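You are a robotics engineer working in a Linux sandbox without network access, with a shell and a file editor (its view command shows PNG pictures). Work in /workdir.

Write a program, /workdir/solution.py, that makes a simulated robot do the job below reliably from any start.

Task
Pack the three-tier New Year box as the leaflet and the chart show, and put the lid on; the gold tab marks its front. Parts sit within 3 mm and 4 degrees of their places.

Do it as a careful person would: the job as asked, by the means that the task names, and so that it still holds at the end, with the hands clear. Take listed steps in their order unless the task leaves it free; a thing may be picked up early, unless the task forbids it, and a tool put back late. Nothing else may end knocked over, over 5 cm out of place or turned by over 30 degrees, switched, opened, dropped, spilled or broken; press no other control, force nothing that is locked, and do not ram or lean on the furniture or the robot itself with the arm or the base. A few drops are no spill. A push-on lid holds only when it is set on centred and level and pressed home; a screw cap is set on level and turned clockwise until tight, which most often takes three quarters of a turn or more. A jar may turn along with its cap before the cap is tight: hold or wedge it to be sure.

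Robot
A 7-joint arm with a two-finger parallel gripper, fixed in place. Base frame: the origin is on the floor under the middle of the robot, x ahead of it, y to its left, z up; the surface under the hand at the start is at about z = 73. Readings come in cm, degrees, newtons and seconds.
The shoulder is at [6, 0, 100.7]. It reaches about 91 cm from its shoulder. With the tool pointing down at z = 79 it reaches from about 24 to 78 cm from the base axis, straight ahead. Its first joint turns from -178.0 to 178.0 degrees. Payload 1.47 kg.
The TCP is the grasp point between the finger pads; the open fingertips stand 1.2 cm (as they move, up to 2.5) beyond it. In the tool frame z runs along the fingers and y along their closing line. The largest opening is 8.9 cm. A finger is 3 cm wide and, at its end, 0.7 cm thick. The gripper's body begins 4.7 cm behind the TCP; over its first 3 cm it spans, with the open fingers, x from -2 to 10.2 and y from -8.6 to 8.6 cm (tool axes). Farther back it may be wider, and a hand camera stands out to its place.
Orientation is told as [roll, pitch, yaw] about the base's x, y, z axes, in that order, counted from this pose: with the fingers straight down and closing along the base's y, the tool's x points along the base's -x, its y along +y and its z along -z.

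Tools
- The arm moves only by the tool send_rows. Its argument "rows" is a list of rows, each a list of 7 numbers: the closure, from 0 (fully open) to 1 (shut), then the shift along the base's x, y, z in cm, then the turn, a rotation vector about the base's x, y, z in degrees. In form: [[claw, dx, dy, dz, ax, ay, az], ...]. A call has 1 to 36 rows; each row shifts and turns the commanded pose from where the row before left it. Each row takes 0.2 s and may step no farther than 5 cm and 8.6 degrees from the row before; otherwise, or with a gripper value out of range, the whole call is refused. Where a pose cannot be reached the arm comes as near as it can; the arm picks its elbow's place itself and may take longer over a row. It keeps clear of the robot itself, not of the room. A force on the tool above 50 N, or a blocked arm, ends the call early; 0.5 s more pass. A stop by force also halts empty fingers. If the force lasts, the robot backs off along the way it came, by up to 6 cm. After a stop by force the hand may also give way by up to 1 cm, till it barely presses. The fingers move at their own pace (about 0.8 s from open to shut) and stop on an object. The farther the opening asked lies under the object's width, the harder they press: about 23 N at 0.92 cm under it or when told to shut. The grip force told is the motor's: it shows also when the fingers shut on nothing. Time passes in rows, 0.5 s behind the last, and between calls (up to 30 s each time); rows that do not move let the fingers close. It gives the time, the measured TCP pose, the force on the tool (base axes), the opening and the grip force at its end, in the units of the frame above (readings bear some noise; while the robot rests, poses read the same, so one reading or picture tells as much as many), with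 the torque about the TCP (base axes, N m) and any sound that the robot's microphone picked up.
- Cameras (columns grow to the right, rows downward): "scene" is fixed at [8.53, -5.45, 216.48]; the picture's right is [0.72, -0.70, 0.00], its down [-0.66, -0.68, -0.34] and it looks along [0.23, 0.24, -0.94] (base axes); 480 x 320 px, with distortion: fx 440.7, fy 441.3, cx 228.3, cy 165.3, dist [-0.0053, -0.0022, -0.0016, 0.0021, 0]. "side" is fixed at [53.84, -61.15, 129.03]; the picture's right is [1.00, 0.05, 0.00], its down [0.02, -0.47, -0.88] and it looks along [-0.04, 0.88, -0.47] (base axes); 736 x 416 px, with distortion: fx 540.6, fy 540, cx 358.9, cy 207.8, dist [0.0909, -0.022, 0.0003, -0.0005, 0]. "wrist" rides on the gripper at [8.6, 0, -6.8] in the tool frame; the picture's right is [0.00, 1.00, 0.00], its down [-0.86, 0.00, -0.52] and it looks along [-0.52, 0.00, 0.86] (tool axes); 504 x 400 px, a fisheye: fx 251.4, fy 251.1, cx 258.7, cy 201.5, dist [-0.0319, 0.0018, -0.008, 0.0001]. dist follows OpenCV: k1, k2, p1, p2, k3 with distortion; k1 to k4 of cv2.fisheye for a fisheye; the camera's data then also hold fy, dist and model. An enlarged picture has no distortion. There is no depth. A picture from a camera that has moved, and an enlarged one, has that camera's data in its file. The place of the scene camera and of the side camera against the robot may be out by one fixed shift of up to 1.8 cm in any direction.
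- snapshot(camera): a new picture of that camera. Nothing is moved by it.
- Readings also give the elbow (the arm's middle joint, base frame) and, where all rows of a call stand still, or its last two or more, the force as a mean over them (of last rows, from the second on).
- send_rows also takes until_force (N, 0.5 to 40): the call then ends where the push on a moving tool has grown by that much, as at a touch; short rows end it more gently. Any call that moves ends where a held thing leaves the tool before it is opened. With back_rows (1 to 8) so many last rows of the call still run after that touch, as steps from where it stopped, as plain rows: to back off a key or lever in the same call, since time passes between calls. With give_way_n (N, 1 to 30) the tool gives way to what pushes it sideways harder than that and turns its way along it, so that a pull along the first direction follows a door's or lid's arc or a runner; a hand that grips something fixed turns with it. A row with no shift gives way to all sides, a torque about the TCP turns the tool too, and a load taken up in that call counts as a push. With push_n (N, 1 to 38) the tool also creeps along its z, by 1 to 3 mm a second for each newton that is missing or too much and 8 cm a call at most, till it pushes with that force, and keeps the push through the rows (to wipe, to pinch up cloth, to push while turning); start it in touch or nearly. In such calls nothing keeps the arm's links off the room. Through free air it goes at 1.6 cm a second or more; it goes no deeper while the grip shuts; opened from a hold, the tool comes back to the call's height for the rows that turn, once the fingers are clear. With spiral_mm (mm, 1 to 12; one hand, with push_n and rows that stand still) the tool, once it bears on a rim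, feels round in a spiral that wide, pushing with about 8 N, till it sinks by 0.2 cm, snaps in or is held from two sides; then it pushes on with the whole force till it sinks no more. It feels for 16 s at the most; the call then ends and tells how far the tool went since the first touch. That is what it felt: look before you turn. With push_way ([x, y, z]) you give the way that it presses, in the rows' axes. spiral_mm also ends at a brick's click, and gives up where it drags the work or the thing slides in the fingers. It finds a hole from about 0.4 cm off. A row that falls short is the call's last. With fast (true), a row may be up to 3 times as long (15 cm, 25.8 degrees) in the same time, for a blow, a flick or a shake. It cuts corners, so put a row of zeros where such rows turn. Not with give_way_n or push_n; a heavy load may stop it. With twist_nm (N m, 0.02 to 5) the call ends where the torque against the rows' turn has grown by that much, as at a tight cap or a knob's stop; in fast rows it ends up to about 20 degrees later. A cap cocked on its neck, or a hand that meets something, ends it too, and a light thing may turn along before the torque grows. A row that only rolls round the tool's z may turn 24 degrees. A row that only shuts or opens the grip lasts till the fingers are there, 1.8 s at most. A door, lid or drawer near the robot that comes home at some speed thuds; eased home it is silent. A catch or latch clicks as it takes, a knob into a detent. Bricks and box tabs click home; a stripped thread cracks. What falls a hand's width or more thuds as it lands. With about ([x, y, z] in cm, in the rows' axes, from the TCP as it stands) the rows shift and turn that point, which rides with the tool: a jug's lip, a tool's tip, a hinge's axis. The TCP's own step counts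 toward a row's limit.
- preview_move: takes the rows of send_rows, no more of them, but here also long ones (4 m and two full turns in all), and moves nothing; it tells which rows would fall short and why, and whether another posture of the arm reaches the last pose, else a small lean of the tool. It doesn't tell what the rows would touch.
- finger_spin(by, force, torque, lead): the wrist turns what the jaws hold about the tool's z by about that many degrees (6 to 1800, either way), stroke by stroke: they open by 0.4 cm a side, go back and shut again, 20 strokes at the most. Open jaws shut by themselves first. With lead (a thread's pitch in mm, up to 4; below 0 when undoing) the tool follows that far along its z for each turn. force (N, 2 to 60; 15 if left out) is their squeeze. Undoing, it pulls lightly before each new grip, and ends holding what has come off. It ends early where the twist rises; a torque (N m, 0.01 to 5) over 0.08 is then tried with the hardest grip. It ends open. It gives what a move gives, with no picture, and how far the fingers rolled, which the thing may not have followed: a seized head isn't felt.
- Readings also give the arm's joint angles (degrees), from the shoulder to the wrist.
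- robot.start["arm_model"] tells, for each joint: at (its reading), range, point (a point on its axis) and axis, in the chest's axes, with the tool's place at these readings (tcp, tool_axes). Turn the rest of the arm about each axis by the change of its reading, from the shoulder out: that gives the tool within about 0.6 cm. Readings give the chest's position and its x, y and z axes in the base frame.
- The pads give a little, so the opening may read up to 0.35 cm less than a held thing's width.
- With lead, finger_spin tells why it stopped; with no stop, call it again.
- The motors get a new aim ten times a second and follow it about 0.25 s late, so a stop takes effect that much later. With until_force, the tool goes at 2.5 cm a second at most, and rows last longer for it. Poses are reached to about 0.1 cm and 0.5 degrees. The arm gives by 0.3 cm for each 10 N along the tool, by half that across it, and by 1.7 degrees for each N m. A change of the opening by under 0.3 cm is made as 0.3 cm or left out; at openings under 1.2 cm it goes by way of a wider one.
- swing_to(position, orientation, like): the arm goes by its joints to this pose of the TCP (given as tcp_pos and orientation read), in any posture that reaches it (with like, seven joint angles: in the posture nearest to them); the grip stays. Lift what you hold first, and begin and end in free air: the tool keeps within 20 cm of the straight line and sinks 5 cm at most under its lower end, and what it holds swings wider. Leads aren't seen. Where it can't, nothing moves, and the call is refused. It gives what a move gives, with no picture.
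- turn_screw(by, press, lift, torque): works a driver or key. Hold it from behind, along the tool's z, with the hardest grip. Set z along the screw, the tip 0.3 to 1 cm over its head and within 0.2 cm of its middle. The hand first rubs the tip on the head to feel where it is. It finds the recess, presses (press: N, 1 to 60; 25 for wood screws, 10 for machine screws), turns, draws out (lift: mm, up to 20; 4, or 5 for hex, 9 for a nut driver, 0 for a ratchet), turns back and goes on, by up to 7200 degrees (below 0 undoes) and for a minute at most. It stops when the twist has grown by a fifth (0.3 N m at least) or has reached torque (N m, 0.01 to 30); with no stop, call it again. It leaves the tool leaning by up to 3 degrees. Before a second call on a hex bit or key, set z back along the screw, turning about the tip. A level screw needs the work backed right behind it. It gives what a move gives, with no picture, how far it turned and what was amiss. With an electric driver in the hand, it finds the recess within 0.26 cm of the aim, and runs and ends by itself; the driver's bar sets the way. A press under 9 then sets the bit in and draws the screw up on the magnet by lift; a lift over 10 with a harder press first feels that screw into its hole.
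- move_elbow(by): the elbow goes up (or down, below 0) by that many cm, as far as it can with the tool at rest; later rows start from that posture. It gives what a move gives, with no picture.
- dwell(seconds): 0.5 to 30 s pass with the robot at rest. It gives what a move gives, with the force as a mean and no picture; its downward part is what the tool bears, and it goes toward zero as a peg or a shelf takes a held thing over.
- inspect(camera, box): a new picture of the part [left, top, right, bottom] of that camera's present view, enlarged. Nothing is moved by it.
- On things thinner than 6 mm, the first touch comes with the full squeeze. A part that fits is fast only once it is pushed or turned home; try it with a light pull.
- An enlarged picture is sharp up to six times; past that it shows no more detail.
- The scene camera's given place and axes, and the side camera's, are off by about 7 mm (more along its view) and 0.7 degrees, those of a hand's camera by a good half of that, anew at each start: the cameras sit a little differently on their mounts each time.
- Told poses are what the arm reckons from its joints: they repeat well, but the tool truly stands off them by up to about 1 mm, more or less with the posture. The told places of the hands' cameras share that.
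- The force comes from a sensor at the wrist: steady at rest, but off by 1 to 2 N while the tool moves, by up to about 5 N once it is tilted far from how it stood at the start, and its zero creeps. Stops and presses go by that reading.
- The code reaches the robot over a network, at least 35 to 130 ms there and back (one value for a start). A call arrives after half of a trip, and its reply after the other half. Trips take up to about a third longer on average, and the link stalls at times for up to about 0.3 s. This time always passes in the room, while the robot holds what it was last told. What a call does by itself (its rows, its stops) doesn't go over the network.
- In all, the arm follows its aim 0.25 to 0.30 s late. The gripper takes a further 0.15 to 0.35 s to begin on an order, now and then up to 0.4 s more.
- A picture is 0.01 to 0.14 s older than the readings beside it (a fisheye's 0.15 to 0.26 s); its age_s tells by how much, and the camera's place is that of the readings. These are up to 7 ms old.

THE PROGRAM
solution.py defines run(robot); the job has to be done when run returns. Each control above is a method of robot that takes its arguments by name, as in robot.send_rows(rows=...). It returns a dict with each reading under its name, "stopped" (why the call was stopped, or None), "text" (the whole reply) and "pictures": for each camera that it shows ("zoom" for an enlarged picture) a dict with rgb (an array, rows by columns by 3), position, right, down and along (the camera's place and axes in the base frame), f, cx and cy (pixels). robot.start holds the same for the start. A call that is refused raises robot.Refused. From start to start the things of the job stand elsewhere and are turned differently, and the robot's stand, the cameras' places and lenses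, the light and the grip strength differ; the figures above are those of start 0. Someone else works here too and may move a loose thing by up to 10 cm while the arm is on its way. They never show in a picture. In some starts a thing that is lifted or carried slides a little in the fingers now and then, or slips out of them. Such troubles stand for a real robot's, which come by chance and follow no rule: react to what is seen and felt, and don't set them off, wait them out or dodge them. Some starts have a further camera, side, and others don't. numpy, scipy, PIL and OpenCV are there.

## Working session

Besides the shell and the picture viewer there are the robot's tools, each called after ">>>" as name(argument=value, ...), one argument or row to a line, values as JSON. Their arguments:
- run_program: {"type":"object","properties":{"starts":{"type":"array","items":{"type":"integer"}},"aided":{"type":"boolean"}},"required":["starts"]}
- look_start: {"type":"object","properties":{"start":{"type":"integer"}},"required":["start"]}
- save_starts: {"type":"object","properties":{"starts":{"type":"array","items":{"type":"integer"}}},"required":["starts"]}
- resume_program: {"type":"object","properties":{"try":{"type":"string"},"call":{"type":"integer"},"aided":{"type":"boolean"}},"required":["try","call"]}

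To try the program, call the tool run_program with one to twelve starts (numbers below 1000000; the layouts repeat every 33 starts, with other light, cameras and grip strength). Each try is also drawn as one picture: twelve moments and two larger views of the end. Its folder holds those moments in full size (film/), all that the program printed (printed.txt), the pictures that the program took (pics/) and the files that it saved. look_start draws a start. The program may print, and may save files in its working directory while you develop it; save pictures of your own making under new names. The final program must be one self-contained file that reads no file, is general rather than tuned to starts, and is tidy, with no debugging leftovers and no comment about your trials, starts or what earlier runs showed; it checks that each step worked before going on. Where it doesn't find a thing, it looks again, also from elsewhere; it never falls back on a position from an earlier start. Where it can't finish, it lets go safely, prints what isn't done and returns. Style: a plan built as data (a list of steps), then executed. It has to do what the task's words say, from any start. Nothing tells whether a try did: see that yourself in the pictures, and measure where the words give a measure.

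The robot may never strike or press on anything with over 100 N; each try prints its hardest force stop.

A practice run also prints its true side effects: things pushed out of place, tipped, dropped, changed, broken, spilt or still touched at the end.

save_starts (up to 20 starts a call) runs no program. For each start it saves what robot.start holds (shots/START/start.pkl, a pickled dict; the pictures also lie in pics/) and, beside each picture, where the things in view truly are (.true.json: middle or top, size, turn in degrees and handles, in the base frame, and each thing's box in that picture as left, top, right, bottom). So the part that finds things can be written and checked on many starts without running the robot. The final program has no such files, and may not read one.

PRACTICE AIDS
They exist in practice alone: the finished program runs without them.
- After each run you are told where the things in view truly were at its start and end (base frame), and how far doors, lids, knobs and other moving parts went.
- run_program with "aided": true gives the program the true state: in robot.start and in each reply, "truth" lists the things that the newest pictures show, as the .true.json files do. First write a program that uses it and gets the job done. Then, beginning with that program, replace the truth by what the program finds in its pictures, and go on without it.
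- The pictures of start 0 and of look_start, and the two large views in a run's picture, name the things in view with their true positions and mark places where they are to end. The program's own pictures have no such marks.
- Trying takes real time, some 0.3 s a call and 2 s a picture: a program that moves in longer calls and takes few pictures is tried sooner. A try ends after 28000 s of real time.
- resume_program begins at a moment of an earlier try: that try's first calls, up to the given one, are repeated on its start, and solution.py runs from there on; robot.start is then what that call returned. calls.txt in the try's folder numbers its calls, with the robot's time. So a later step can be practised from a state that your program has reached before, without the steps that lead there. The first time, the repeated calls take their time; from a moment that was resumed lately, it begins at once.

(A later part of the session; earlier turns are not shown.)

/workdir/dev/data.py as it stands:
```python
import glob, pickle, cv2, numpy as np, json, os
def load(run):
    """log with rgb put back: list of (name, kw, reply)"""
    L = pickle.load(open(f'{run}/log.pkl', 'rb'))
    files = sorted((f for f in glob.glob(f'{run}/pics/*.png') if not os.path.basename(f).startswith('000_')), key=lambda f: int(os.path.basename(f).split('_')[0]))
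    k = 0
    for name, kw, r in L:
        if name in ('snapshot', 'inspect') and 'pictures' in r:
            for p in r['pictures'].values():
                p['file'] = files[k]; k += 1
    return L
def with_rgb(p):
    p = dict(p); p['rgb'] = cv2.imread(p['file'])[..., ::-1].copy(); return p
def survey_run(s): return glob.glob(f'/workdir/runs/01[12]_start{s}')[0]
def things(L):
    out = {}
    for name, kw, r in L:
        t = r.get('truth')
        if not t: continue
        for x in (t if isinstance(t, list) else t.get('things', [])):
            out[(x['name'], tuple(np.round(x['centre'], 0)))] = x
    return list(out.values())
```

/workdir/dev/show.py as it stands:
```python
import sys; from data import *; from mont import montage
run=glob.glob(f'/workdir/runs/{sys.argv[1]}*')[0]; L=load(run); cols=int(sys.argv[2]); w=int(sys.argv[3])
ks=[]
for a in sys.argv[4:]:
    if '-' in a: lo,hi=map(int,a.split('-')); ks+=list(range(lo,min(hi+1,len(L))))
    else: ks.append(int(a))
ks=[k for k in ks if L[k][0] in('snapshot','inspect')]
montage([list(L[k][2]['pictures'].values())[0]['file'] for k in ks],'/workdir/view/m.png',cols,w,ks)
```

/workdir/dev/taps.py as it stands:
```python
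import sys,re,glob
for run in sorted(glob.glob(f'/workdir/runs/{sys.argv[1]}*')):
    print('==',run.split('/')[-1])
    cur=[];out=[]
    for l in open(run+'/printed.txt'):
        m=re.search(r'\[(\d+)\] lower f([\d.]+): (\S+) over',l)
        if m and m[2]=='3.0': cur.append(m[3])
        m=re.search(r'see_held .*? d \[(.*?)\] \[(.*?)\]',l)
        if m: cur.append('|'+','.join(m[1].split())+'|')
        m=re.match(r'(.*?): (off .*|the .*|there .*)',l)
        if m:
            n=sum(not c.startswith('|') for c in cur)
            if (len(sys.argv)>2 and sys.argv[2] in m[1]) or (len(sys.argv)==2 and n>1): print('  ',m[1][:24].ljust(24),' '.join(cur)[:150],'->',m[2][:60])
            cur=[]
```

>>> run_program(
  starts=[33,38,40,46,51,52,54,69],
  aided=true,
)

```text
start 33: the program ran to its end; ended at 1491 s after 752 calls; force stops 0; side effects: none; picture: runs/019_start33/film.png
truly, at the start (base frame, cm): footed bottom tier middle [45.3, 32.3, 76.5], turned 129.0 degrees; lacquer tier middle [24.7, 42.2, 75.9], turned -49.0 degrees; lacquer tier middle [41.5, 57.5, 75.9], turned -44.0 degrees; lacquer lid middle [28.1, 74.2, 74.6], turned -29.0 degrees; long divider middle [17.4, 59.7, 75.6], turned -49.0 degrees; long divider middle [15.2, 57.7, 75.6], turned -49.0 degrees; long divider middle [12.9, 55.7, 75.6], turned -49.0 degrees; long divider middle [10.7, 53.7, 75.6], turned -49.0 degrees; long divider middle [8.4, 51.7, 75.6], turned -49.0 degrees; short divider middle [6.0, 49.9, 75.6], turned -49.0 degrees; taro cup middle [82.1, 7.2, 75.8], turned -40.0 degrees; carrot cup middle [74.9, 15.1, 75.8], turned -50.0 degrees; lotus root cup middle [40.8, 11.1, 74.8], turned 72.0 degrees; kelp roll cup middle [79.7, 0.5,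 75.4], turned 147.0 degrees; black bean cup middle [33.3, 22.6, 74.8], turned -164.0 degrees; chestnut cup middle [71.0, 33.3, 74.8], turned 170.0 degrees
truly, at the end (base frame, cm): footed bottom tier middle [45.3, 32.3, 76.5], turned 129.0 degrees; lacquer tier middle [45.0, 32.2, 82.3], turned -51.0 degrees; lacquer tier middle [45.0, 32.3, 87.5], turned -51.0 degrees; lacquer lid middle [28.1, 74.2, 74.6], turned -29.0 degrees; long divider middle [45.0, 32.1, 76.9], turned -51.0 degrees; long divider middle [45.0, 32.2, 82.1], turned -52.0 degrees; long divider middle [45.0, 32.3, 87.3], turned -51.0 degrees; long divider middle [45.0, 32.1, 76.9], turned -141.0 degrees; long divider middle [45.0, 32.2, 82.1], turned -141.0 degrees; short divider middle [47.5, 34.3, 87.3], turned -141.0 degrees; taro cup middle [44.5, 26.8, 76.9], turned -91.0 degrees; carrot cup middle [39.8, 32.8, 76.9], turned 19.0 degrees; lotus root cup middle [50.4, 31.4, 76.9], turned 51.0 degrees; kelp roll cup middle [45.6, 37.4, 76.9], turned -129.0 degrees; black bean cup middle [44.5, 26.9, 82.1], turned 10.0 degrees; chestnut cup middle [39.7, 32.8, 82.1], turned -152.0 degrees

start 38: the program ran to its end; ended at 1068 s after 535 calls; force stops 0; side effects: none; picture: runs/019_start38/film.png
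truly, at the start (base frame, cm): footed bottom tier middle [50.9, 1.8, 76.5], turned -84.0 degrees; lacquer tier middle [42.3, 21.0, 75.9], turned -90.0 degrees; lacquer tier middle [60.7, 21.1, 75.9], turned -88.0 degrees; lacquer lid middle [60.4, 39.4, 74.6], turned -90.0 degrees; long divider middle [49.0, 39.6, 75.6], turned -84.0 degrees; long divider middle [46.0, 39.3, 75.6], turned -84.0 degrees; long divider middle [43.0, 39.0, 75.6], turned -84.0 degrees; long divider middle [40.1, 38.6, 75.6], turned -84.0 degrees; long divider middle [37.1, 38.3, 75.6], turned -84.0 degrees; short divider middle [34.1, 38.2, 75.6], turned -84.0 degrees; taro cup middle [57.9, -39.8, 75.8], turned -110.0 degrees; carrot cup middle [64.3, -15.3, 75.8], turned 78.0 degrees; lotus root cup middle [38.3, -43.6, 75.4], turned -41.0 degrees; kelp roll cup middle [70.4, -22.3, 74.8], turned 177.0 degrees; black bean cup middle [56.0, -18.3, 75.8], turned -149.0 degrees; chestnut cup middle [70.3, -1.8, 74.8], turned -176.0 degrees
truly, at the end (base frame, cm): footed bottom tier middle [50.9, 1.7, 76.5], turned -84.0 degrees; lacquer tier middle [51.3, 1.7, 82.3], turned -84.0 degrees; lacquer tier middle [51.3, 1.6, 87.5], turned -84.0 degrees; lacquer lid middle [51.3, 1.6, 91.4], turned -85.0 degrees; long divider middle [51.3, 1.7, 76.9], turned 96.0 degrees; long divider middle [51.3, 1.7, 82.1], turned 96.0 degrees; long divider middle [51.3, 1.6, 87.3], turned 96.0 degrees; long divider middle [51.3, 1.7, 76.9], turned -174.0 degrees; long divider middle [51.3, 1.7, 82.1], turned -174.0 degrees; short divider middle [48.2, 1.3, 87.3], turned 6.0 degrees; taro cup middle [54.7, 5.8, 76.9], turned -14.0 degrees; carrot cup middle [55.5, -1.7, 76.9], turned 54.0 degrees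; lotus root cup middle [47.3, 5.2, 76.9], turned 50.0 degrees; kelp roll cup middle [48.0, -2.4, 76.9], turned -162.0 degrees; black bean cup middle [54.7, 5.8, 82.1], turned -82.0 degrees; chestnut cup middle [55.5, -1.7, 82.1], turned 145.0 degrees

start 40: the program ran to its end; ended at 307 s after 166 calls; force stops 0; side effects: none; picture: runs/019_start40/film.png
truly, at the start (base frame, cm): footed bottom tier middle [37.7, 15.5, 76.5], turned 105.0 degrees; lacquer tier middle [36.2, 37.8, 75.9], turned -91.0 degrees; lacquer tier middle [55.8, 36.0, 75.9], turned -90.0 degrees; lacquer lid middle [58.1, 54.8, 74.6], turned 91.0 degrees; long divider middle [45.8, 55.1, 75.6], turned -91.0 degrees; long divider middle [42.8, 55.2, 75.6], turned -91.0 degrees; long divider middle [39.8, 55.2, 75.6], turned -91.0 degrees; long divider middle [36.8, 55.3, 75.6], turned -91.0 degrees; long divider middle [33.8, 55.4, 75.6], turned -91.0 degrees; short divider middle [30.8, 55.6, 75.6], turned -91.0 degrees; taro cup middle [47.9, -39.5, 74.8], turned 83.0 degrees; carrot cup middle [61.6, -12.5, 75.4], turned -67.0 degrees; lotus root cup middle [46.1, -26.5, 75.8], turned 8.0 degrees; kelp roll cup middle [62.7, 0.9, 74.8], turned 178.0 degrees; black bean cup middle [35.7, -8.0, 75.8], turned -38.0 degrees; chestnut cup middle [57.9, 12.5, 74.8], turned 165.0 degrees
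truly, at the end (base frame, cm): footed bottom tier middle [37.7, 15.5, 76.5], turned 105.0 degrees; lacquer tier middle [36.2, 37.8, 75.9], turned -91.0 degrees; lacquer tier middle [55.8, 36.0, 75.9], turned -90.0 degrees; lacquer lid middle [58.1, 54.8, 74.6], turned 91.0 degrees; long divider middle [37.3, 15.4, 76.9], turned -75.0 degrees; long divider middle [42.9, 55.2, 75.6], turned -91.0 degrees; long divider middle [39.9, 55.2, 75.6], turned -91.0 degrees; long divider middle [37.1, 52.1, 78.7], turned -96.0 degrees; long divider middle [33.9, 55.4, 75.6], turned -91.0 degrees; short divider middle [30.9, 55.7, 75.6], turned -91.0 degrees; taro cup middle [47.9, -39.5, 74.8], turned 83.0 degrees; carrot cup middle [61.6, -12.5, 75.4], turned -67.0 degrees; lotus root cup middle [46.1, -26.5, 75.8], turned 8.0 degrees; kelp roll cup middle [62.7, 0.9, 74.8], turned 178.0 degrees; black bean cup middle [35.7, -8.0, 75.8], turned -38.0 degrees; chestnut cup middle [57.9, 12.5, 74.8], turned 165.0 degrees

start 46: the program ran to its end; ended at 1151 s after 551 calls; force stops 0; side effects: none; picture: runs/019_start46/film.png
truly, at the start (base frame, cm): footed bottom tier middle [45.0, 39.4, 76.5], turned -42.0 degrees; lacquer tier middle [20.5, 46.3, 75.9], turned -38.0 degrees; lacquer tier middle [35.8, 58.8, 75.9], turned -48.0 degrees; lacquer lid middle [19.8, 74.9, 74.6], turned -37.0 degrees; long divider middle [12.0, 64.0, 75.6], turned -45.0 degrees; long divider middle [9.8, 61.9, 75.6], turned -45.0 degrees; long divider middle [7.7, 59.8, 75.6], turned -45.0 degrees; long divider middle [5.6, 57.7, 75.6], turned -45.0 degrees; long divider middle [3.4, 55.6, 75.6], turned -45.0 degrees; short divider middle [1.1, 53.6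, 75.6], turned -45.0 degrees; taro cup middle [63.6, -5.8, 75.5], turned -127.0 degrees; carrot cup middle [70.3, 20.2, 75.8], turned -68.0 degrees; lotus root cup middle [34.0, 27.1, 74.8], turned -104.0 degrees; kelp roll cup middle [78.5, 14.3, 75.8], turned 64.0 degrees; black bean cup middle [80.2, 3.1, 74.8], turned -64.0 degrees; chestnut cup middle [43.2, 14.6, 75.4], turned -50.0 degrees
truly, at the end (base frame, cm): footed bottom tier middle [45.1, 39.4, 76.5], turned -42.0 degrees; lacquer tier middle [45.4, 39.7, 82.3], turned -42.0 degrees; lacquer tier middle [45.5, 39.6, 87.5], turned -42.0 degrees; lacquer lid middle [45.6, 39.6, 91.4], turned -42.0 degrees; long divider middle [45.3, 39.7, 76.9], turned 138.0 degrees; long divider middle [45.4, 39.7, 82.1], turned 138.0 degrees; long divider middle [45.5, 39.6, 87.3], turned 138.0 degrees; long divider middle [45.3, 39.7, 76.9], turned -132.0 degrees; long divider middle [45.4, 39.7, 82.1], turned -132.0 degrees; short divider middle [43.3, 37.2, 87.3], turned 48.0 degrees; taro cup middle [45.1, 45.1, 76.9], turned -31.0 degrees; carrot cup middle [50.8, 40.0, 76.9], turned -81.0 degrees; lotus root cup middle [40.1, 39.5, 76.9], turned -56.0 degrees; kelp roll cup middle [45.8, 34.4, 76.9], turned 53.0 degrees; black bean cup middle [45.2, 45.0, 82.1], turned 30.0 degrees; chestnut cup middle [50.8, 40.0, 82.1], turned -62.0 degrees

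start 51: the program ran to its end; ended at 1205 s after 609 calls; force stops 0; side effects: none; picture: runs/019_start51/film.png
truly, at the start (base frame, cm): footed bottom tier middle [40.7, 35.1, 76.5], turned -45.0 degrees; lacquer tier middle [17.2, 40.6, 75.9], turned -52.0 degrees; lacquer tier middle [31.3, 55.4, 75.9], turned 135.0 degrees; lacquer lid middle [18.6, 67.4, 74.6], turned -45.0 degrees; long divider middle [7.6, 61.8, 75.6], turned -37.0 degrees; long divider middle [5.8, 59.4, 75.6], turned -37.0 degrees; long divider middle [4.0, 57.0, 75.6], turned -37.0 degrees; long divider middle [2.1, 54.6, 75.6], turned -37.0 degrees; long divider middle [0.3, 52.3, 75.6], turned -37.0 degrees; short divider middle [-1.7, 50.0, 75.6], turned -37.0 degrees; taro cup middle [43.5, 18.8, 75.8], turned 64.0 degrees; carrot cup middle [38.8, 10.8, 74.8], turned -34.0 degrees; lotus root cup middle [52.2, 12.5, 75.8], turned 85.0 degrees; kelp roll cup middle [75.7, 22.5, 74.8], turned -19.0 degrees; black bean cup middle [53.0, 45.0, 74.8], turned -116.0 degrees; chestnut cup middle [32.5, 20.5, 74.8], turned -31.0 degrees
truly, at the end (base frame, cm): footed bottom tier middle [40.7, 35.1, 76.5], turned -45.0 degrees; lacquer tier middle [40.9, 35.5, 87.5], turned -45.0 degrees; lacquer tier middle [41.0, 35.4, 82.3], turned 135.0 degrees; lacquer lid middle [41.0, 35.5, 91.4], turned -45.0 degrees; long divider middle [41.0, 35.4, 76.9], turned -45.0 degrees; long divider middle [40.9, 35.4, 82.1], turned -45.0 degrees; long divider middle [40.9, 35.5, 87.3], turned -45.0 degrees; long divider middle [41.1, 35.4, 76.9], turned -135.0 degrees; long divider middle [40.9, 35.5, 82.1], turned -135.0 degrees; short divider middle [38.7, 33.3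, 87.3], turned 45.0 degrees; taro cup middle [41.0, 40.7, 76.9], turned 94.0 degrees; carrot cup middle [46.4, 35.4, 76.9], turned -50.0 degrees; lotus root cup middle [35.8, 35.4, 76.9], turned 160.0 degrees; kelp roll cup middle [41.1, 30.1, 76.9], turned -34.0 degrees; black bean cup middle [41.0, 40.9, 82.1], turned -122.0 degrees; chestnut cup middle [46.3, 35.3, 82.1], turned -76.0 degrees

start 52: the program ran to its end; ended at 681 s after 375 calls; force stops 0; side effects: none; picture: runs/019_start52/film.png
truly, at the start (base frame, cm): footed bottom tier middle [51.4, 0.9, 76.5], turned -178.0 degrees; lacquer tier middle [40.1, 20.1, 75.9], turned -91.0 degrees; lacquer tier middle [63.8, 24.4, 75.9], turned 94.0 degrees; lacquer lid middle [61.5, 50.9, 74.6], turned -178.0 degrees; long divider middle [49.4, 42.0, 75.6], turned -84.0 degrees; long divider middle [46.5, 41.6, 75.6], turned -84.0 degrees; long divider middle [43.5, 41.3, 75.6], turned -84.0 degrees; long divider middle [40.5, 41.0, 75.6], turned -84.0 degrees; long divider middle [37.5, 40.6, 75.6], turned -84.0 degrees; short divider middle [34.5, 40.5, 75.6], turned -84.0 degrees; taro cup middle [76.0, -19.6, 74.8], turned 103.0 degrees; carrot cup middle [45.5, -30.9, 75.8], turned -170.0 degrees; lotus root cup middle [60.8, -33.2, 75.8], turned 132.0 degrees; kelp roll cup middle [59.7, -15.2, 75.8], turned 78.0 degrees; black bean cup middle [52.9, -22.9, 75.8], turned -43.0 degrees; chestnut cup middle [68.4, -21.2, 74.8], turned -84.0 degrees
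truly, at the end (base frame, cm): footed bottom tier middle [51.5, 0.9, 76.5], turned -178.0 degrees; lacquer tier middle [51.6, 0.5, 82.3], turned -88.0 degrees; lacquer tier middle [63.8, 24.4, 75.9], turned 94.0 degrees; lacquer lid middle [61.5, 50.9, 74.6], turned -178.0 degrees; long divider middle [51.5, 0.5, 76.9], turned -178.0 degrees; long divider middle [46.5, 41.6, 75.6], turned -84.0 degrees; long divider middle [43.5, 41.3, 75.6], turned -84.0 degrees; long divider middle [51.5, 0.5, 76.9], turned 92.0 degrees; long divider middle [37.5, 40.6, 75.6], turned -84.0 degrees; short divider middle [34.5, 40.5, 75.6], turned -84.0 degrees; taro cup middle [55.5, -3.2, 76.9], turned 75.0 degrees; carrot cup middle [47.9, -3.4, 76.9], turned -167.0 degrees; lotus root cup middle [55.1, 4.5, 76.9], turned -151.0 degrees; kelp roll cup middle [47.7, 4.2, 76.9], turned 138.0 degrees; black bean cup middle [52.9, -22.9, 75.8], turned -43.0 degrees; chestnut cup middle [68.4, -21.2, 74.8], turned -84.0 degrees

start 54: the program ran to its end; ended at 376 s after 239 calls; force stops 0; side effects: none; picture: runs/019_start54/film.png
truly, at the start (base frame, cm): footed bottom tier middle [56.7, 12.6, 76.5], turned -89.0 degrees; lacquer tier middle [43.0, 31.4, 75.9], turned -93.0 degrees; lacquer tier middle [62.0, 31.4, 75.9], turned -89.0 degrees; lacquer lid middle [60.3, 52.7, 74.6], turned -93.0 degrees; long divider middle [48.3, 51.4, 75.6], turned -95.0 degrees; long divider middle [45.3, 51.6, 75.6], turned -95.0 degrees; long divider middle [42.3, 51.9, 75.6], turned -95.0 degrees; long divider middle [39.3, 52.1, 75.6], turned -95.0 degrees; long divider middle [36.3, 52.3, 75.6], turned -95.0 degrees; short divider middle [33.3, 52.8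, 75.6], turned -95.0 degrees; taro cup middle [61.1, -17.3, 75.8], turned 159.0 degrees; carrot cup middle [72.5, -9.7, 74.8], turned -174.0 degrees; lotus root cup middle [37.2, 11.2, 74.8], turned 72.0 degrees; kelp roll cup middle [57.2, -43.5, 74.8], turned -19.0 degrees; black bean cup middle [35.5, -0.9, 74.8], turned 95.0 degrees; chestnut cup middle [33.9, -21.6, 74.8], turned -130.0 degrees
truly, at the end (base frame, cm): footed bottom tier middle [56.7, 12.6, 76.5], turned -89.0 degrees; lacquer tier middle [43.0, 31.4, 75.9], turned -93.0 degrees; lacquer tier middle [62.0, 31.4, 75.9], turned -89.0 degrees; lacquer lid middle [60.3, 52.7, 74.6], turned -93.0 degrees; long divider middle [48.3, 51.4, 75.6], turned -95.0 degrees; long divider middle [45.3, 51.6, 75.6], turned -95.0 degrees; long divider middle [42.3, 51.9, 75.6], turned -95.0 degrees; long divider middle [39.3, 52.1, 75.6], turned -95.0 degrees; long divider middle [36.3, 52.3, 75.6], turned -95.0 degrees; short divider middle [33.3, 52.8, 75.6], turned -95.0 degrees; taro cup middle [61.1, -17.3, 75.8], turned 159.0 degrees; carrot cup middle [72.5, -9.7, 74.8], turned -174.0 degrees; lotus root cup middle [37.2, 11.2, 74.8], turned 72.0 degrees; kelp roll cup middle [57.2, -43.5, 74.8], turned -19.0 degrees; black bean cup middle [35.5, -0.9, 74.8], turned 95.0 degrees; chestnut cup middle [33.9, -21.6, 74.8], turned -130.0 degrees

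start 69: the program ran to its end; ended at 1115 s after 552 calls; force stops 0; side effects: none; picture: runs/019_start69/film.png
truly, at the start (base frame, cm): footed bottom tier middle [56.5, 2.2, 76.5], turned -94.0 degrees; lacquer tier middle [47.3, 21.0, 75.9], turned -90.0 degrees; lacquer tier middle [66.3, 22.1, 75.9], turned -88.0 degrees; lacquer lid middle [67.0, 41.8, 74.6], turned -97.0 degrees; long divider middle [54.4, 37.9, 75.6], turned -94.0 degrees; long divider middle [51.4, 38.1, 75.6], turned -94.0 degrees; long divider middle [48.4, 38.4, 75.6], turned -94.0 degrees; long divider middle [45.4, 38.6, 75.6], turned -94.0 degrees; long divider middle [42.4, 38.8, 75.6], turned -94.0 degrees; short divider middle [39.5, 39.2, 75.6], turned -94.0 degrees; taro cup middle [57.6, -53.8, 74.8], turned -161.0 degrees; carrot cup middle [40.2, -9.1, 74.8], turned 60.0 degrees; lotus root cup middle [53.9, -33.2, 75.8], turned 126.0 degrees; kelp roll cup middle [68.5, -23.6, 75.8], turned 64.0 degrees; black bean cup middle [57.4, -12.3, 75.8], turned -77.0 degrees; chestnut cup middle [74.3, 10.2, 74.8], turned 92.0 degrees
truly, at the end (base frame, cm): footed bottom tier middle [56.5, 2.2, 76.5], turned -94.0 degrees; lacquer tier middle [56.9, 2.3, 87.5], turned 176.0 degrees; lacquer tier middle [56.9, 2.3, 82.3], turned -94.0 degrees; lacquer lid middle [57.0, 2.4, 91.4], turned -94.0 degrees; long divider middle [56.9, 2.2, 76.9], turned -94.0 degrees; long divider middle [56.9, 2.3, 82.1], turned -94.0 degrees; long divider middle [56.9, 2.3, 87.3], turned -94.0 degrees; long divider middle [56.8, 2.3, 76.9], turned 176.0 degrees; long divider middle [56.9, 2.3, 82.1], turned 176.0 degrees; short divider middle [53.7, 2.6, 87.3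], turned -4.0 degrees; taro cup middle [60.9, 5.7, 76.9], turned -76.0 degrees; carrot cup middle [60.5, -1.7, 76.9], turned 116.0 degrees; lotus root cup middle [53.5, 6.2, 76.9], turned -163.0 degrees; kelp roll cup middle [53.0, -1.2, 76.9], turned 120.0 degrees; black bean cup middle [61.0, 5.8, 82.1], turned 23.0 degrees; chestnut cup middle [60.4, -1.6, 82.1], turned 88.0 degrees
```

```bash
cd /workdir && for s in 33 38 40 46 51 52 54 69; do echo "== $s"; grep -vE '^(   |done|$)|: off ' runs/019_start$s/printed.txt | cut -c1-130; grep -B1 FLAW runs/019_start$s/printed.txt | grep -v FLAW | grep -v '^--'| cut -c1-120; done; grep -h "feel" runs/019*/printed.txt | awk '{print $3,$4}' | sort | uniq -c; grep -E "calibrate" runs/019_start54/printed.txt
```

```text
== 33
short divider: the short divider does not go in
egg roll: the egg roll slipped out of the fingers
Stopped: not found: egg roll. Not done: top tier: egg roll; lid on
real time 1391 s, cpu 70 s, 753 calls
== 38
lotus root: the lotus root slipped out of the fingers
real time 1018 s, cpu 44 s, 536 calls
== 40
first crossing divider: the first crossing divider does not go in
Stopped: the first crossing divider slipped out of the fingers. Not done: bottom tier: divider from front to back; bottom tier: ta
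real time 348 s, cpu 21 s, 167 calls
== 46
salmon roe: the salmon roe is not where it was
real time 1090 s, cpu 51 s, 552 calls
== 51
middle tier: the middle tier slipped out of the fingers
second crossing divider: the second crossing divider does not go in
chestnut: the chestnut is not where it was
real time 1166 s, cpu 49 s, 610 calls
== 52
kelp roll: the kelp roll slipped out of the fingers
second lower divider: the second lower divider slipped out of the fingers
Stopped: not found: second lower divider. Not done: middle tier: divider from left to right; middle tier: divider from front to ba
real time 618 s, cpu 34 s, 376 calls
== 54
Stopped: not found: green bean. Not done: find the parts; bottom tier: divider from left to right; bottom tier: divider from front
real time 337 s, cpu 40 s, 240 calls
== 69
real time 1064 s, cpu 49 s, 553 calls
     70 0.04: STOP
     34 0.15: STOP
   [46] calibrate 0.98 [-0.52 -0.1   0.07 -0.04 -0.38  0.4 ] [57.11 12.53 80.  ] 0.9
```

```bash
cd /workdir && grep -E "see_held|see_box|feel|lower f3|does not" runs/019_start40/printed.txt | cut -c1-150 | sed -n 4,40p; echo; grep -E "feel" runs/019_start{38,46,69}/printed.txt | cut -c15-130 | head -50
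```

```text
   [88] lower f3.0: 0.72 over; side [-0.01  0.01] [ 0.2  -0.09 -0.1 ] F [-0.5, 0.2, -0.1] roll -81 STOP
   [93] see_box bottom tier: at [37.34 15.37 80.  ] yaw 104.63 d [-0.04  0.03  0.  ] [ 0.    0.   -0.08] sup 1.00
   [101] see_held first crossing divider: at [37.21 15.34 84.57] yaw 14.31 d [-0.04 -0.06 -0.2 ] [ 0.    0.03 -0.3 ] sup 1.00
   [101] see_box bottom tier: at [37.28 15.38 80.  ] yaw 104.75 d [0.03 0.05 0.  ] [0.   0.   0.12] sup 1.00
   [104] feel 0.04: STOP [-0.39 -0.01  0.03] [ 0.38  0.07 -0.06] F [-0.9, 0.1, -0.7]
   [106] lower f3.0: 2.79 over; side [0.   0.04] [-0.2   0.07 -0.06] F [-0.4, 0.2, -0.8] roll 12 STOP
   [108] lower f3.0: 3.14 over; side [-0.01 -0.01] [-0.2  -0.03 -0.06] F [0.2, 0.0, -0.4] roll 12 STOP
   [110] lower f3.0: 2.74 over; side [-0.04  0.02] [-0.2   0.07 -0.06] F [-0.5, 0.2, -1.0] roll 12 STOP
   [112] lower f3.0: 3.20 over; side [-0.07  0.03] [ 0.4  -0.33  0.04] F [-3.5, -1.4, 0.5] roll 12 STOP
   [114] lower f3.0: 3.29 over; side [ 0.1  -0.06] [-0.    0.37  0.04] F [-1.2, -0.2, -0.3] roll 12 STOP
   [116] lower f3.0: 3.67 over; side [-0.01  0.03] [ 0.2  -0.03 -0.06] F [-0.5, 0.5, -0.6] roll 12 STOP
   [120] see_held first crossing divider: at [37.36 15.39 84.84] yaw 14.59 d [ 0.04 -0.    0.07] [-0.   -0.02 -0.12] sup 0.76
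   [120] see_box bottom tier: at [37.31 15.39 80.  ] yaw 104.78 d [-0.   -0.03  0.  ] [0.   0.   0.03] sup 1.00
   [123] feel 0.04: STOP [-0.42  0.03  0.07] [-0.3  -0.01  0.19] F [-0.5, 0.1, -0.7]
   [125] lower f3.0: 4.05 over; side [-0.01 -0.03] [ 0.   -0.01 -0.11] F [0.0, 0.2, -0.5] roll 12 STOP
   [127] lower f3.0: 2.57 over; side [-0.03  0.02] [ 0.    0.19 -0.11] F [0.5, -0.1, -0.7] roll 12 STOP
   [129] lower f3.0: 3.09 over; side [ 0.   -0.05] [ 0.    0.09 -0.11] F [-0.4, 0.1, -0.5] roll 12 STOP
   [131] lower f3.0: 3.51 over; side [-0.03 -0.01] [ 0.2  -0.21  0.39] F [-0.3, 0.3, -0.7] roll 12 STOP
   [133] lower f3.0: 2.32 over; side [0.07 0.03] [ 0.    0.19 -0.11] F [0.0, 0.3, -0.8] roll 12 STOP
   [135] lower f3.0: 2.78 over; side [-0.08 -0.01] [ 0.    0.19 -0.11] F [-0.7, 0.2, -0.8] roll 12 STOP
   [139] see_held first crossing divider: at [37.38 15.33 84.9 ] yaw 14.83 d [0.04 0.01 0.05] [ 0.   -0.02 -0.05] sup 0.76
   [139] see_box bottom tier: at [37.34 15.37 80.  ] yaw 104.84 d [-0.02 -0.02  0.  ] [0.   0.   0.06] sup 1.00
   [142] feel 0.04: STOP [-0.42 -0.05  0.1 ] [0.08 0.01 0.1 ] F [-0.5, -0.2, -0.4]
   [144] lower f3.0: 2.79 over; side [0.   0.02] [-0.1  -0.09  0.  ] F [-0.4, 0.3, -1.4] roll 12 STOP
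   [146] lower f3.0: 2.81 over; side [0.01 0.01] [-0.1  -0.09  0.  ] F [0.1, 0.3, -0.5] roll 12 STOP
   [148] lower f3.0: 2.56 over; side [-0.04 -0.01] [0.3  0.11 0.  ] F [-0.2, 0.2, -0.9] roll 12 STOP
   [150] lower f3.0: 3.05 over; side [-0.1   0.06] [-0.3   0.21  0.  ] F [-1.2, 0.1, -0.6] roll 12 STOP
   [152] lower f3.0: 3.29 over; side [ 0.09 -0.02] [0.1  0.21 0.  ] F [-0.6, 0.3, -0.9] roll 12 STOP
   [154] lower f3.0: 3.30 over; side [-0.06  0.03] [ 0.3  -0.19  0.  ] F [-0.3, 0.4, -0.6] roll 12 STOP
   [158] see_held first crossing divider: at [37.6  15.43 85.25] yaw 14.82 d [ 0.21 -0.01  0.45] [-0.   -0.12 -0.01] sup 1.00
   [158] see_box bottom tier: at [37.31 15.35 80.  ] yaw 104.87 d [-0.01  0.03  0.  ] [0.   0.   0.03] sup 0.98
   [161] feel 0.04: STOP [-0.22  0.02  0.04] [-0.23 -0.07  0.05] F [-0.7, -0.1, -0.6]
   [162] feel 0.15: STOP [ 0.51  0.05 -1.05] [ 0.   -6.17  0.04] F [-0.5, 0.4, -0.7]
first crossing divider: the first crossing divider does not go in

38/printed.txt:   [92] feel 0.04: STOP [-0.52 -0.01  0.04] [ 0.11  0.11 -0.03] F [-0.1, 1.2, -0.1]
38/printed.txt:   [110] feel 0.04: STOP [-0.49 -0.    0.08] [-0.01  0.2  -0.1 ] F [-0.5, 0.2, 0.2]
38/printed.txt:   [276] feel 0.04: STOP [-0.4  -0.01 -0.01] [ 0.01 -0.38 -0.04] F [-0.4, 0.9, 0.9]
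38/printed.txt:   [277] feel 0.15: STOP [ 0.31 -0.07 -0.72] [-0.19 -4.38  0.16] F [-0.7, 0.7, 0.5]
38/printed.txt:   [283] feel 0.04: STOP [-0.51  0.01  0.03] [0.22 0.12 0.01] F [-0.3, 0.5, 0.7]
38/printed.txt:   [301] feel 0.04: STOP [-0.51  0.03  0.11] [-0.19  0.11 -0.07] F [0.0, 0.1, 0.5]
38/printed.txt:   [302] feel 0.15: STOP [ 0.49  0.01 -0.99] [-0.11 -5.79 -0.17] F [-2.0, 0.2, 1.7]
38/printed.txt:   [308] feel 0.04: STOP [-0.48 -0.03  0.16] [0.34 0.2  0.16] F [-0.3, 0.0, 0.4]
38/printed.txt:   [416] feel 0.04: STOP [-0.36 -0.01 -0.03] [-0.2   0.01 -0.15] F [0.2, 0.6, 0.3]
38/printed.txt:   [417] feel 0.15: STOP [ 0.4   0.05 -0.74] [-0.11 -4.89 -0.16] F [-0.2, 2.6, -0.6]
38/printed.txt:   [423] feel 0.04: STOP [-0.51 -0.04 -0.01] [0.01 0.42 0.  ] F [0.2, 0.7, 0.1]
38/printed.txt:   [424] feel 0.15: STOP [ 0.28 -0.   -0.51] [ 0.1  -3.38  0.1 ] F [-0.3, 0.8, -0.2]
38/printed.txt:   [430] feel 0.04: STOP [-0.53 -0.01  0.01] [ 0.01  0.21 -0.09] F [0.1, 0.7, -0.1]
38/printed.txt:   [431] feel 0.15: STOP [ 0.39  0.02 -0.72] [ 0.1  -4.69 -0.1 ] F [-0.3, 0.8, -0.3]
38/printed.txt:   [437] feel 0.04: STOP [-0.55  0.06  0.03] [ 0.02  0.31 -0.01] F [0.3, 0.8, 0.1]
38/printed.txt:   [456] feel 0.04: STOP [ 0.36 -0.11  0.15] [ 0.1   0.1  -0.05] F [0.2, -0.2, 0.1]
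46/printed.txt:   [91] feel 0.04: STOP [-0.47  0.02  0.01] [ 0.1  -0.19 -0.07] F [-0.6, 1.0, -0.4]
46/printed.txt:   [109] feel 0.04: STOP [-0.49  0.11  0.1 ] [-0.01  0.12 -0.07] F [-0.4, -0.2, -0.2]
46/printed.txt:   [110] feel 0.15: STOP [ 0.53  0.12 -1.06] [-0.1  -6.08 -0.08] F [0.0, 0.1, -0.1]
46/printed.txt:   [116] feel 0.04: STOP [-0.5   0.    0.19] [ 0.19  0.22 -0.12] F [-0.4, -0.1, 0.0]
46/printed.txt:   [304] feel 0.04: STOP [-0.44  0.01  0.12] [ 0.08  0.01 -0.14] F [-1.2, 0.9, -0.1]
46/printed.txt:   [322] feel 0.04: STOP [-0.41 -0.07  0.13] [ 0.08 -0.19 -0.19] F [-0.4, -0.2, 0.1]
46/printed.txt:   [323] feel 0.15: STOP [ 0.34  0.04 -0.69] [ 0.3  -4.28  0.13] F [-1.5, -0.4, 0.2]
46/printed.txt:   [329] feel 0.04: STOP [-0.48 -0.01  0.11] [-0.09  0.03  0.13] F [-0.4, 0.2, 0.1]
46/printed.txt:   [449] feel 0.04: STOP [-0.33  0.01  0.11] [ 0.   -0.1   0.01] F [-1.2, 0.8, 0.1]
46/printed.txt:   [472] feel 0.04: STOP [0.26 0.   0.09] [-0.14  0.1   0.08] F [0.5, 1.0, 0.2]
69/printed.txt:   [86] feel 0.04: STOP [-0.55  0.13  0.17] [ 0.18 -0.1  -0.06] F [0.1, -1.0, -0.2]
69/printed.txt:   [105] feel 0.04: STOP [-0.43 -0.03  0.05] [-0.01 -0.1   0.06] F [0.0, 0.2, -0.2]
69/printed.txt:   [106] feel 0.15: STOP [ 0.54 -0.03 -1.11] [ 0.   -6.2   0.04] F [-0.3, -0.1, 0.1]
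69/printed.txt:   [112] feel 0.04: STOP [-0.47 -0.04  0.1 ] [ 0.17  0.3  -0.06] F [-0.2, 0.2, -0.2]
69/printed.txt:   [113] feel 0.15: STOP [ 0.5  -0.03 -0.91] [-0.1  -5.4   0.01] F [0.2, -0.1, 0.0]
69/printed.txt:   [119] feel 0.04: STOP [-0.45 -0.05  0.01] [-0.02  0.19 -0.01] F [-0.1, 0.0, -0.2]
69/printed.txt:   [302] feel 0.04: STOP [-0.44  0.01  0.03] [-0.07  0.    0.04] F [0.9, -1.2, -0.2]
69/printed.txt:   [320] feel 0.04: STOP [-0.41 -0.07  0.06] [-0.11  0.12 -0.02] F [-0.2, 0.3, 0.0]
69/printed.txt:   [429] feel 0.04: STOP [-0.47 -0.08  0.03] [-0.13 -0.19 -0.15] F [0.4, -0.9, 0.5]
69/printed.txt:   [430] feel 0.15: STOP [ 0.47 -0.04 -0.83] [ 0.   -5.89  0.09] F [-0.5, -0.4, 0.2]
69/printed.txt:   [436] feel 0.04: STOP [-0.46 -0.06 -0.02] [-0.11  0.11  0.06] F [0.2, -0.8, 0.6]
69/printed.txt:   [437] feel 0.15: STOP [ 0.36 -0.05 -0.67] [-0.11 -3.99 -0.11] F [0.0, -0.1, -0.2]
69/printed.txt:   [443] feel 0.04: STOP [-0.47  0.01  0.07] [-0.19  0.31  0.22] F [0.2, -1.1, -0.2]
69/printed.txt:   [463] feel 0.04: STOP [ 0.41 -0.02  0.08] [ 0.29  0.1  -0.05] F [0.9, 0.3, -0.1]
69/printed.txt:   [464] feel 0.15: STOP [-0.43 -0.02 -0.14] [ 0.1   5.5  -0.06] F [0.9, 0.0, 0.0]
69/printed.txt:   [470] feel 0.04: STOP [0.48 0.04 0.06] [-0.11 -0.3  -0.03] F [0.4, 0.3, 0.2]
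```

```bash
cd /workdir/dev && python3 taps.py 019 divider | sed 's/|[^|]*|/|/g; s/-> off.*turn/ turn/; s/support//; s/ divider//' | cut -c1-170
```

```text
== 019_start33
   first lower      | 0.81  turn [0.  0.  0.2]  0.99
   first crossing   | | | 1.03  turn [ 0.  0. -0.]  1.00
   second lower     | | 1.25  turn [ 0. -0.  0.]  0.99
   second crossing  | | | 1.05  turn [ 0.  -0.  -0.1]  1.00
   third lower      | 0.88  turn [-0. -0.  0.]  0.99
   short            | | | | -> the short divider does not go in
   short            0.60 | | | 0.64  turn [-0.   0.  -0.1]  1.00
== 019_start38
   first lower      | 0.69  turn [0.  0.  0.2]  1.00
   first crossing   | 2.24 0.66  turn [0.  0.  0.5]  1.00
   second lower     | | 0.74  turn [-0.  -0.   0.2]  1.00
   second crossing  | | 0.72  turn [-0.   0.   0.4]  1.00
   third lower      | | | | 0.75  turn [-0.  -0.  -0.1]  1.00
   short            | 1.00  turn [-0.   0.   0.3]  1.00
== 019_start40
   first lower      | 0.72  turn [0.  0.  0.1]  1.00
   first crossing   | 2.79 3.14 2.74 3.20 3.29 3.67 | 4.05 2.57 3.09 3.51 2.32 2.78 | 2.79 2.81 2.56 3.05 3.29 3.30 |0.21,-0 -> the first crossing divider does not go in
== 019_start46
   first lower      | 0.71  turn [ 0.  0. -0.]  1.00
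   first crossing   | | 0.76  turn [0.  0.  0.1]  1.00
   second lower     | 0.71  turn [-0.   0.   0.1]  1.00
   second crossing  | | 0.87  turn [0.  0.  0.1]  1.00
   third lower      | 3.40 3.59 0.68  turn [ 0.  -0.   0.1]  1.00
   short            | 0.60  turn [-0.  -0.  -0.1]  1.00
== 019_start51
   first lower      | 0.66  turn [0. 0. 0.]  1.00
   first crossing   | | | 0.96  turn [ 0.  0. -0.]  1.00
   second lower     | | 0.80  turn [ 0.  0. -0.]  1.00
   second crossing  | | | | -> the second crossing divider does not go in
   second crossing  1.33 1.40 1.39 1.36 1.34 1.34 1.30 1.36 0.74 | 2.88 2.92 3.46 4.07 1.20  turn [0. 0. 0.]  1.00
   third lower      | 0.68  turn [0. 0. 0.]  1.00
   short            | 0.73  turn [ 0.  -0.   0.1]  1.00
== 019_start52
   first lower      | | | | 0.72  turn [0.  0.  0.2]  0.99
   first crossing   | 0.57  turn [0.  0.  0.2]  1.00
   second lower      -> the second lower divider slipped out of the fingers
== 019_start54
== 019_start69
   first lower      | 0.59  turn [0. 0. 0.]  0.94
   first crossing   | | | 2.07 0.51  turn [0. 0. 0.]  0.99
   second lower     | 0.57  turn [ 0. -0. -0.]  0.82
   second crossing  | 0.59  turn [-0. -0.  0.]  1.00
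   third lower      | | | 0.56  turn [ 0. -0. -0.]  0.87
   short            | | 2.21 0.61  turn [ 0.   0.  -0.2]  0.99
```

```bash
cd /workdir && cat > solution.py <<'E'
def run(robot):
    def show(t, r): print(t, r['tcp_pos'], r['orientation'], 'F', r['contact_force'], 'M', r['moment'], (r['stopped'] or '')[:30], [(x['centre'],x['yaw'],x['tilt']) for x in r.get('truth') or [] if 'footed' in x['name']])
    show('start', robot.start)
    c = 1.0
    for k in range(16):
        r = robot.send_rows(rows=[[c,0,0,-0.125,0,0,0]]*2+[[c,0,0,0,0,0,0]]*2); show(k, r)
        if r['contact_force'][2] > 12: break
    r = robot.snapshot(camera='wrist')
    print([(x['name'],x['centre'],x['yaw'],x['tilt']) for x in r['truth'] if 'div' in x['name']])
E
sed -n 103,108p runs/019_start40/calls.txt | cut -c1-200; cd dev; python3 - <<'E'
import pickle
L=pickle.load(open('/workdir/runs/019_start40/log.pkl','rb')); print(L[105][1]['rows'][0], L[106][1]['rows'][:2])
E
```

```text
103 193.2 s send_rows
104 196.8 s send_rows
105 199.6 s send_rows
106 204.0 s send_rows
107 205.0 s send_rows
108 206.4 s send_rows
[1.0, -0.058567513961698126, -0.016873604787582153, -0.11266045025438132, 0.13930148486367344, -0.6802358000053449, -0.0032840620958043505] [[1.0, -0.04260027840408753, 0.0026306033735021828, 0.03495337690783629, 0.05038933830636131, 0.005090738180317546, -0.013944746298275378], [1.0, 0.0, 0.0, -0.1174151125635916, 0.0, 0.0, 0.0]]
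```

>>> resume_program(
  try="019_start40",
  call=105,
  aided=true,
)

```text
start 40: the program ran to its end; ended at 222 s after 17 calls; force stops 0; side effects: feast across0 is still touched; picture: runs/020_start40/film.png
truly, at the start (base frame, cm): footed bottom tier middle [37.7, 15.5, 76.5], turned 105.0 degrees; lacquer tier middle [36.2, 37.8, 75.9], turned -91.0 degrees; lacquer tier middle [55.8, 36.0, 75.9], turned -90.0 degrees; lacquer lid middle [58.1, 54.8, 74.6], turned 91.0 degrees; long divider middle [45.8, 55.1, 75.6], turned -91.0 degrees; long divider middle [42.8, 55.2, 75.6], turned -91.0 degrees; long divider middle [39.8, 55.2, 75.6], turned -91.0 degrees; long divider middle [36.8, 55.3, 75.6], turned -91.0 degrees; long divider middle [33.8, 55.4, 75.6], turned -91.0 degrees; short divider middle [30.8, 55.6, 75.6], turned -91.0 degrees; taro cup middle [47.9, -39.5, 74.8], turned 83.0 degrees; carrot cup middle [61.6, -12.5, 75.4], turned -67.0 degrees; lotus root cup middle [46.1, -26.5, 75.8], turned 8.0 degrees; kelp roll cup middle [62.7, 0.9, 74.8], turned 178.0 degrees; black bean cup middle [35.7, -8.0, 75.8], turned -38.0 degrees; chestnut cup middle [57.9, 12.5, 74.8], turned 165.0 degrees
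truly, at the end (base frame, cm): footed bottom tier middle [37.7, 15.5, 76.5], turned 105.0 degrees; lacquer tier middle [36.2, 37.8, 75.9], turned -91.0 degrees; lacquer tier middle [55.8, 36.0, 75.9], turned -90.0 degrees; lacquer lid middle [58.1, 54.8, 74.6], turned 91.0 degrees; long divider middle [37.3, 15.4, 76.9], turned -75.0 degrees; long divider middle [42.9, 55.2, 75.6], turned -91.0 degrees; long divider middle [39.9, 55.2, 75.6], turned -91.0 degrees; long divider middle [37.3, 15.4, 77.2], turned -165.0 degrees; long divider middle [33.9, 55.4, 75.6], turned -91.0 degrees; short divider middle [30.9, 55.7, 75.6], turned -91.0 degrees; taro cup middle [47.9, -39.5, 74.8], turned 83.0 degrees; carrot cup middle [61.6, -12.5, 75.4], turned -67.0 degrees; lotus root cup middle [46.1, -26.5, 75.8], turned 8.0 degrees; kelp roll cup middle [62.7, 0.9, 74.8], turned 178.0 degrees; black bean cup middle [35.7, -8.0, 75.8], turned -38.0 degrees; chestnut cup middle [57.9, 12.5, 74.8], turned 165.0 degrees
start [35.25, 14.85, 84.05] [0.3, 0.1, -165.1] F [-0.4, 0.1, -0.7] M [-0.01, -0.07, 0.0]  [([37.7, 15.5, 76.5], 105.0, 0)]
0 [35.16, 14.88, 83.76] [0.3, 0.1, -165.1] F [-0.3, 0.1, -0.4] M [-0.01, -0.1, 0.0]  [([37.7, 15.5, 76.5], 105.0, 0)]
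1 [35.2, 14.88, 83.53] [0.3, 0.1, -165.1] F [-0.2, 0.3, -0.5] M [-0.03, -0.05, 0.0]  [([37.7, 15.5, 76.5], 105.0, 0)]
2 [35.18, 14.87, 83.22] [0.3, 0.1, -165.1] F [0.4, 0.7, -0.5] M [-0.09, -0.02, 0.0]  [([37.7, 15.5, 76.5], 105.0, 0)]
3 [35.19, 14.85, 83.02] [0.3, 0.1, -165.1] F [-0.4, 0.4, -0.5] M [-0.06, -0.08, 0.0]  [([37.7, 15.5, 76.5], 105.0, 0)]
4 [35.21, 14.88, 82.8] [0.3, 0.1, -165.1] F [-0.3, 0.1, -0.3] M [-0.02, -0.05, 0.0]  [([37.7, 15.5, 76.5], 105.0, 0)]
5 [35.21, 14.88, 82.62] [0.3, 0.1, -165.1] F [-0.6, 0.3, -0.4] M [-0.04, -0.08, 0.01]  [([37.7, 15.5, 76.5], 105.0, 0)]
6 [35.18, 14.87, 82.29] [0.3, 0.1, -165.1] F [-0.5, 0.1, -0.8] M [-0.02, -0.02, 0.0]  [([37.7, 15.5, 76.5], 105.0, 0)]
7 [35.16, 14.88, 82.07] [0.3, 0.2, -165.1] F [-1.1, -0.1, 0.2] M [0.0, -0.09, 0.01]  [([37.7, 15.5, 76.5], 105.0, 0)]
8 [35.18, 14.87, 81.94] [0.3, 0.3, -165.1] F [-1.5, -0.3, 1.5] M [-0.01, -0.18, -0.01]  [([37.7, 15.5, 76.5], 105.0, 0)]
9 [35.17, 14.88, 81.61] [0.3, 0.3, -165.1] F [0.2, 0.4, -0.9] M [0.01, -0.11, -0.01]  [([37.7, 15.5, 76.5], 105.0, 0)]
10 [35.18, 14.83, 81.34] [0.3, 0.1, -165.1] F [-2.9, -0.3, 0.0] M [-0.04, -0.12, 0.0]  [([37.7, 15.5, 76.5], 105.0, 0)]
11 [35.18, 14.84, 81.13] [0.3, 0.1, -165.1] F [-0.7, 0.1, -0.4] M [0.01, -0.07, 0.01]  [([37.7, 15.5, 76.5], 105.0, 0)]
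12 [35.2, 14.84, 80.9] [0.3, 0.1, -165.1] F [-0.4, 0.3, -0.7] M [-0.04, -0.09, -0.01]  [([37.7, 15.5, 76.5], 105.0, 0)]
13 [35.2, 14.84, 80.7] [0.3, 0.1, -165.1] F [-0.1, 0.1, -0.6] M [-0.02, -0.04, 0.0]  [([37.7, 15.5, 76.5], 105.0, 0)]
14 [35.19, 14.86, 80.4] [0.3, 0.1, -165.1] F [-0.1, 0.1, -0.7] M [-0.01, -0.06, 0.01]  [([37.7, 15.5, 76.5], 105.0, 0)]
15 [35.17, 14.86, 80.29] [0.3, 0.6, -165.1] F [-2.5, -0.4, 2.8] M [0.02, -0.3, 0.0]  [([37.7, 15.5, 76.5], 105.0, 0)]
[('long divider', [37.3, 15.4, 76.9], -75.0, 0), ('long divider', [42.9, 55.2, 75.6], -91.0, 0), ('long divider', [39.9, 55.2, 75.6], -91.0, 0), ('long divider', [37.3, 15.4, 77.2], -165.0, 178), ('long divider', [33.9, 55.4, 75.6], -91.0, 180), ('short divider', [30.9, 55.7, 75.6], -91.0, 180)]
```

```bash
cd /workdir && grep -A1 "measure Cup" runs/019_start54/printed.txt | grep -v '^--' | paste -sd' ' | sed 's/   \[\([0-9]*\)\] measure Cup : /\n\1 /g' | sed 's/ d \[[^]]*\]//; s/yaw [-0-9.]* //' | cut -c1-130 | head -32; cd dev; python3 - <<'E'
from data import *
L=pickle.load(open('/workdir/runs/019_start54/log.pkl','rb'))
print({tuple(x['centre'])+(x['tilt'],) for n,k,r in L for x in r.get('truth') or [] if 'green' in x['name']})
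L=pickle.load(open('/workdir/runs/019_start33/log.pkl','rb'))
print([(k,r['tcp_pos']) for k,(n,kw,r) in enumerate(L) if 'left the tool' in (r.get('stopped') or '')])
print({tuple(x['centre'])+(x['tilt'],) for n,k,r in L for x in r.get('truth') or [] if 'egg' in x['name']})
E
python3 show.py 019_start54 4 400 2-28
```

```text
58 at [ 40.13 -13.04  76.03] tilt 0.0 sup 0.91        [('salmon roe', 0.1), ('carrot', 0.54)] 
60 at [47.69 -8.84 76.4 ] tilt 0.0 sup 0.79        [('fish cake', 0.16), ('black bean', 0.68)] 
62 at [35.45 -0.87 75.49] tilt 0.0 sup 0.83        [('black bean', 0.08), ('kelp roll', 0.66)] 
64 at [54.24 -3.91 76.  ] tilt 0.0 sup 0.87        [('egg roll', 0.06), ('kelp roll', 0.75)] 
66 at [37.18 11.16 75.39] tilt 0.0 sup 0.76        [('lotus root', 0.08), ('taro', 0.59)] 
68 at [ 57.17 -43.59  75.49] tilt 0.0 sup 0.77        [('kelp roll', 0.09), ('black bean', 0.63)] 
70 at [ 33.85 -21.56  75.41] tilt 0.0 sup 0.89        [('chestnut', 0.04), ('green bean', 0.81)] 
72 at [72.51 -9.87 75.39] tilt 0.0 sup 0.86        [('carrot', 0.06), ('salmon roe', 0.51)] 
74 at [ 61.03 -17.39  76.02] tilt 0.0 sup 0.86        [('taro', 0.11), ('lotus root', 0.65)] 
76 at [ 88.16 -25.15  76.77] tilt 24.0 sup 0.65        [('taro', 9.0), ('carrot', 9.0)] 
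78 at [ 62.88 -37.21  76.61] tilt 0.0 sup 0.26 
80 at [84.11  2.13 76.34] tilt 24.0 sup 0.58        [('chestnut', 0.57), ('egg roll', 0.75)] 
82 at [86.62 33.97 76.22] tilt 24.0 sup 0.47 
84 at [89.88  2.76 76.69] tilt 0.0 sup 0.44 
86 at [83.3   8.18 76.3 ] tilt 24.0 sup 0.65        [('egg roll', 0.55), ('carrot', 0.62)] 
88 at [76.66 41.99 76.66] tilt 0.0 sup 0.28 
90 at [ 92.67 -11.78  77.17] tilt 24.0 sup 0.22 
92 at [89.    8.72 76.67] tilt 0.0 sup 0.50        [('taro', 9.0), ('carrot', 9.0)] 
122 at [76.68 41.96 76.61] tilt 0.0 sup 0.27 
124 at [ 92.76 -11.66  75.4 ] tilt 24.0 sup 0.37 
128 at [ 62.87 -37.23  76.62] tilt 0.0 sup 0.26 
130 at [ 88.27 -25.06  76.46] tilt 24.0 sup 0.57        [('taro', 9.0), ('carrot', 9.0)] 
132 at [87.39 30.36 75.64] tilt 0.0 sup 0.18 
134 at [89.97  2.63 76.84] tilt 14.0 sup 0.47 
136 at [84.04  2.24 76.5 ] tilt 24.0 sup 0.61        [('chestnut', 0.63), ('egg roll', 0.72)] 
138 at [83.36  8.31 76.19] tilt 24.0 sup 0.59        [('egg roll', 0.54), ('carrot', 0.65)] 
140 at [77.23 23.08 76.63] tilt 0.0 sup 0.29 
168 at [76.64 41.93 76.76] tilt 0.0 sup 0.27 
170 at [ 92.59 -11.73  76.69] tilt 0.0 sup 0.47 
172 at [97.92 -6.7  76.67] tilt 14.0 sup 0.31 
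174 at [-9.52 27.85 75.59] tilt 0.0 sup 0.26    [176] swing_to REFUSED it found no way there; nothing moved 
set()
[(590, [52.68, 16.26, 90.35])]
set()
```

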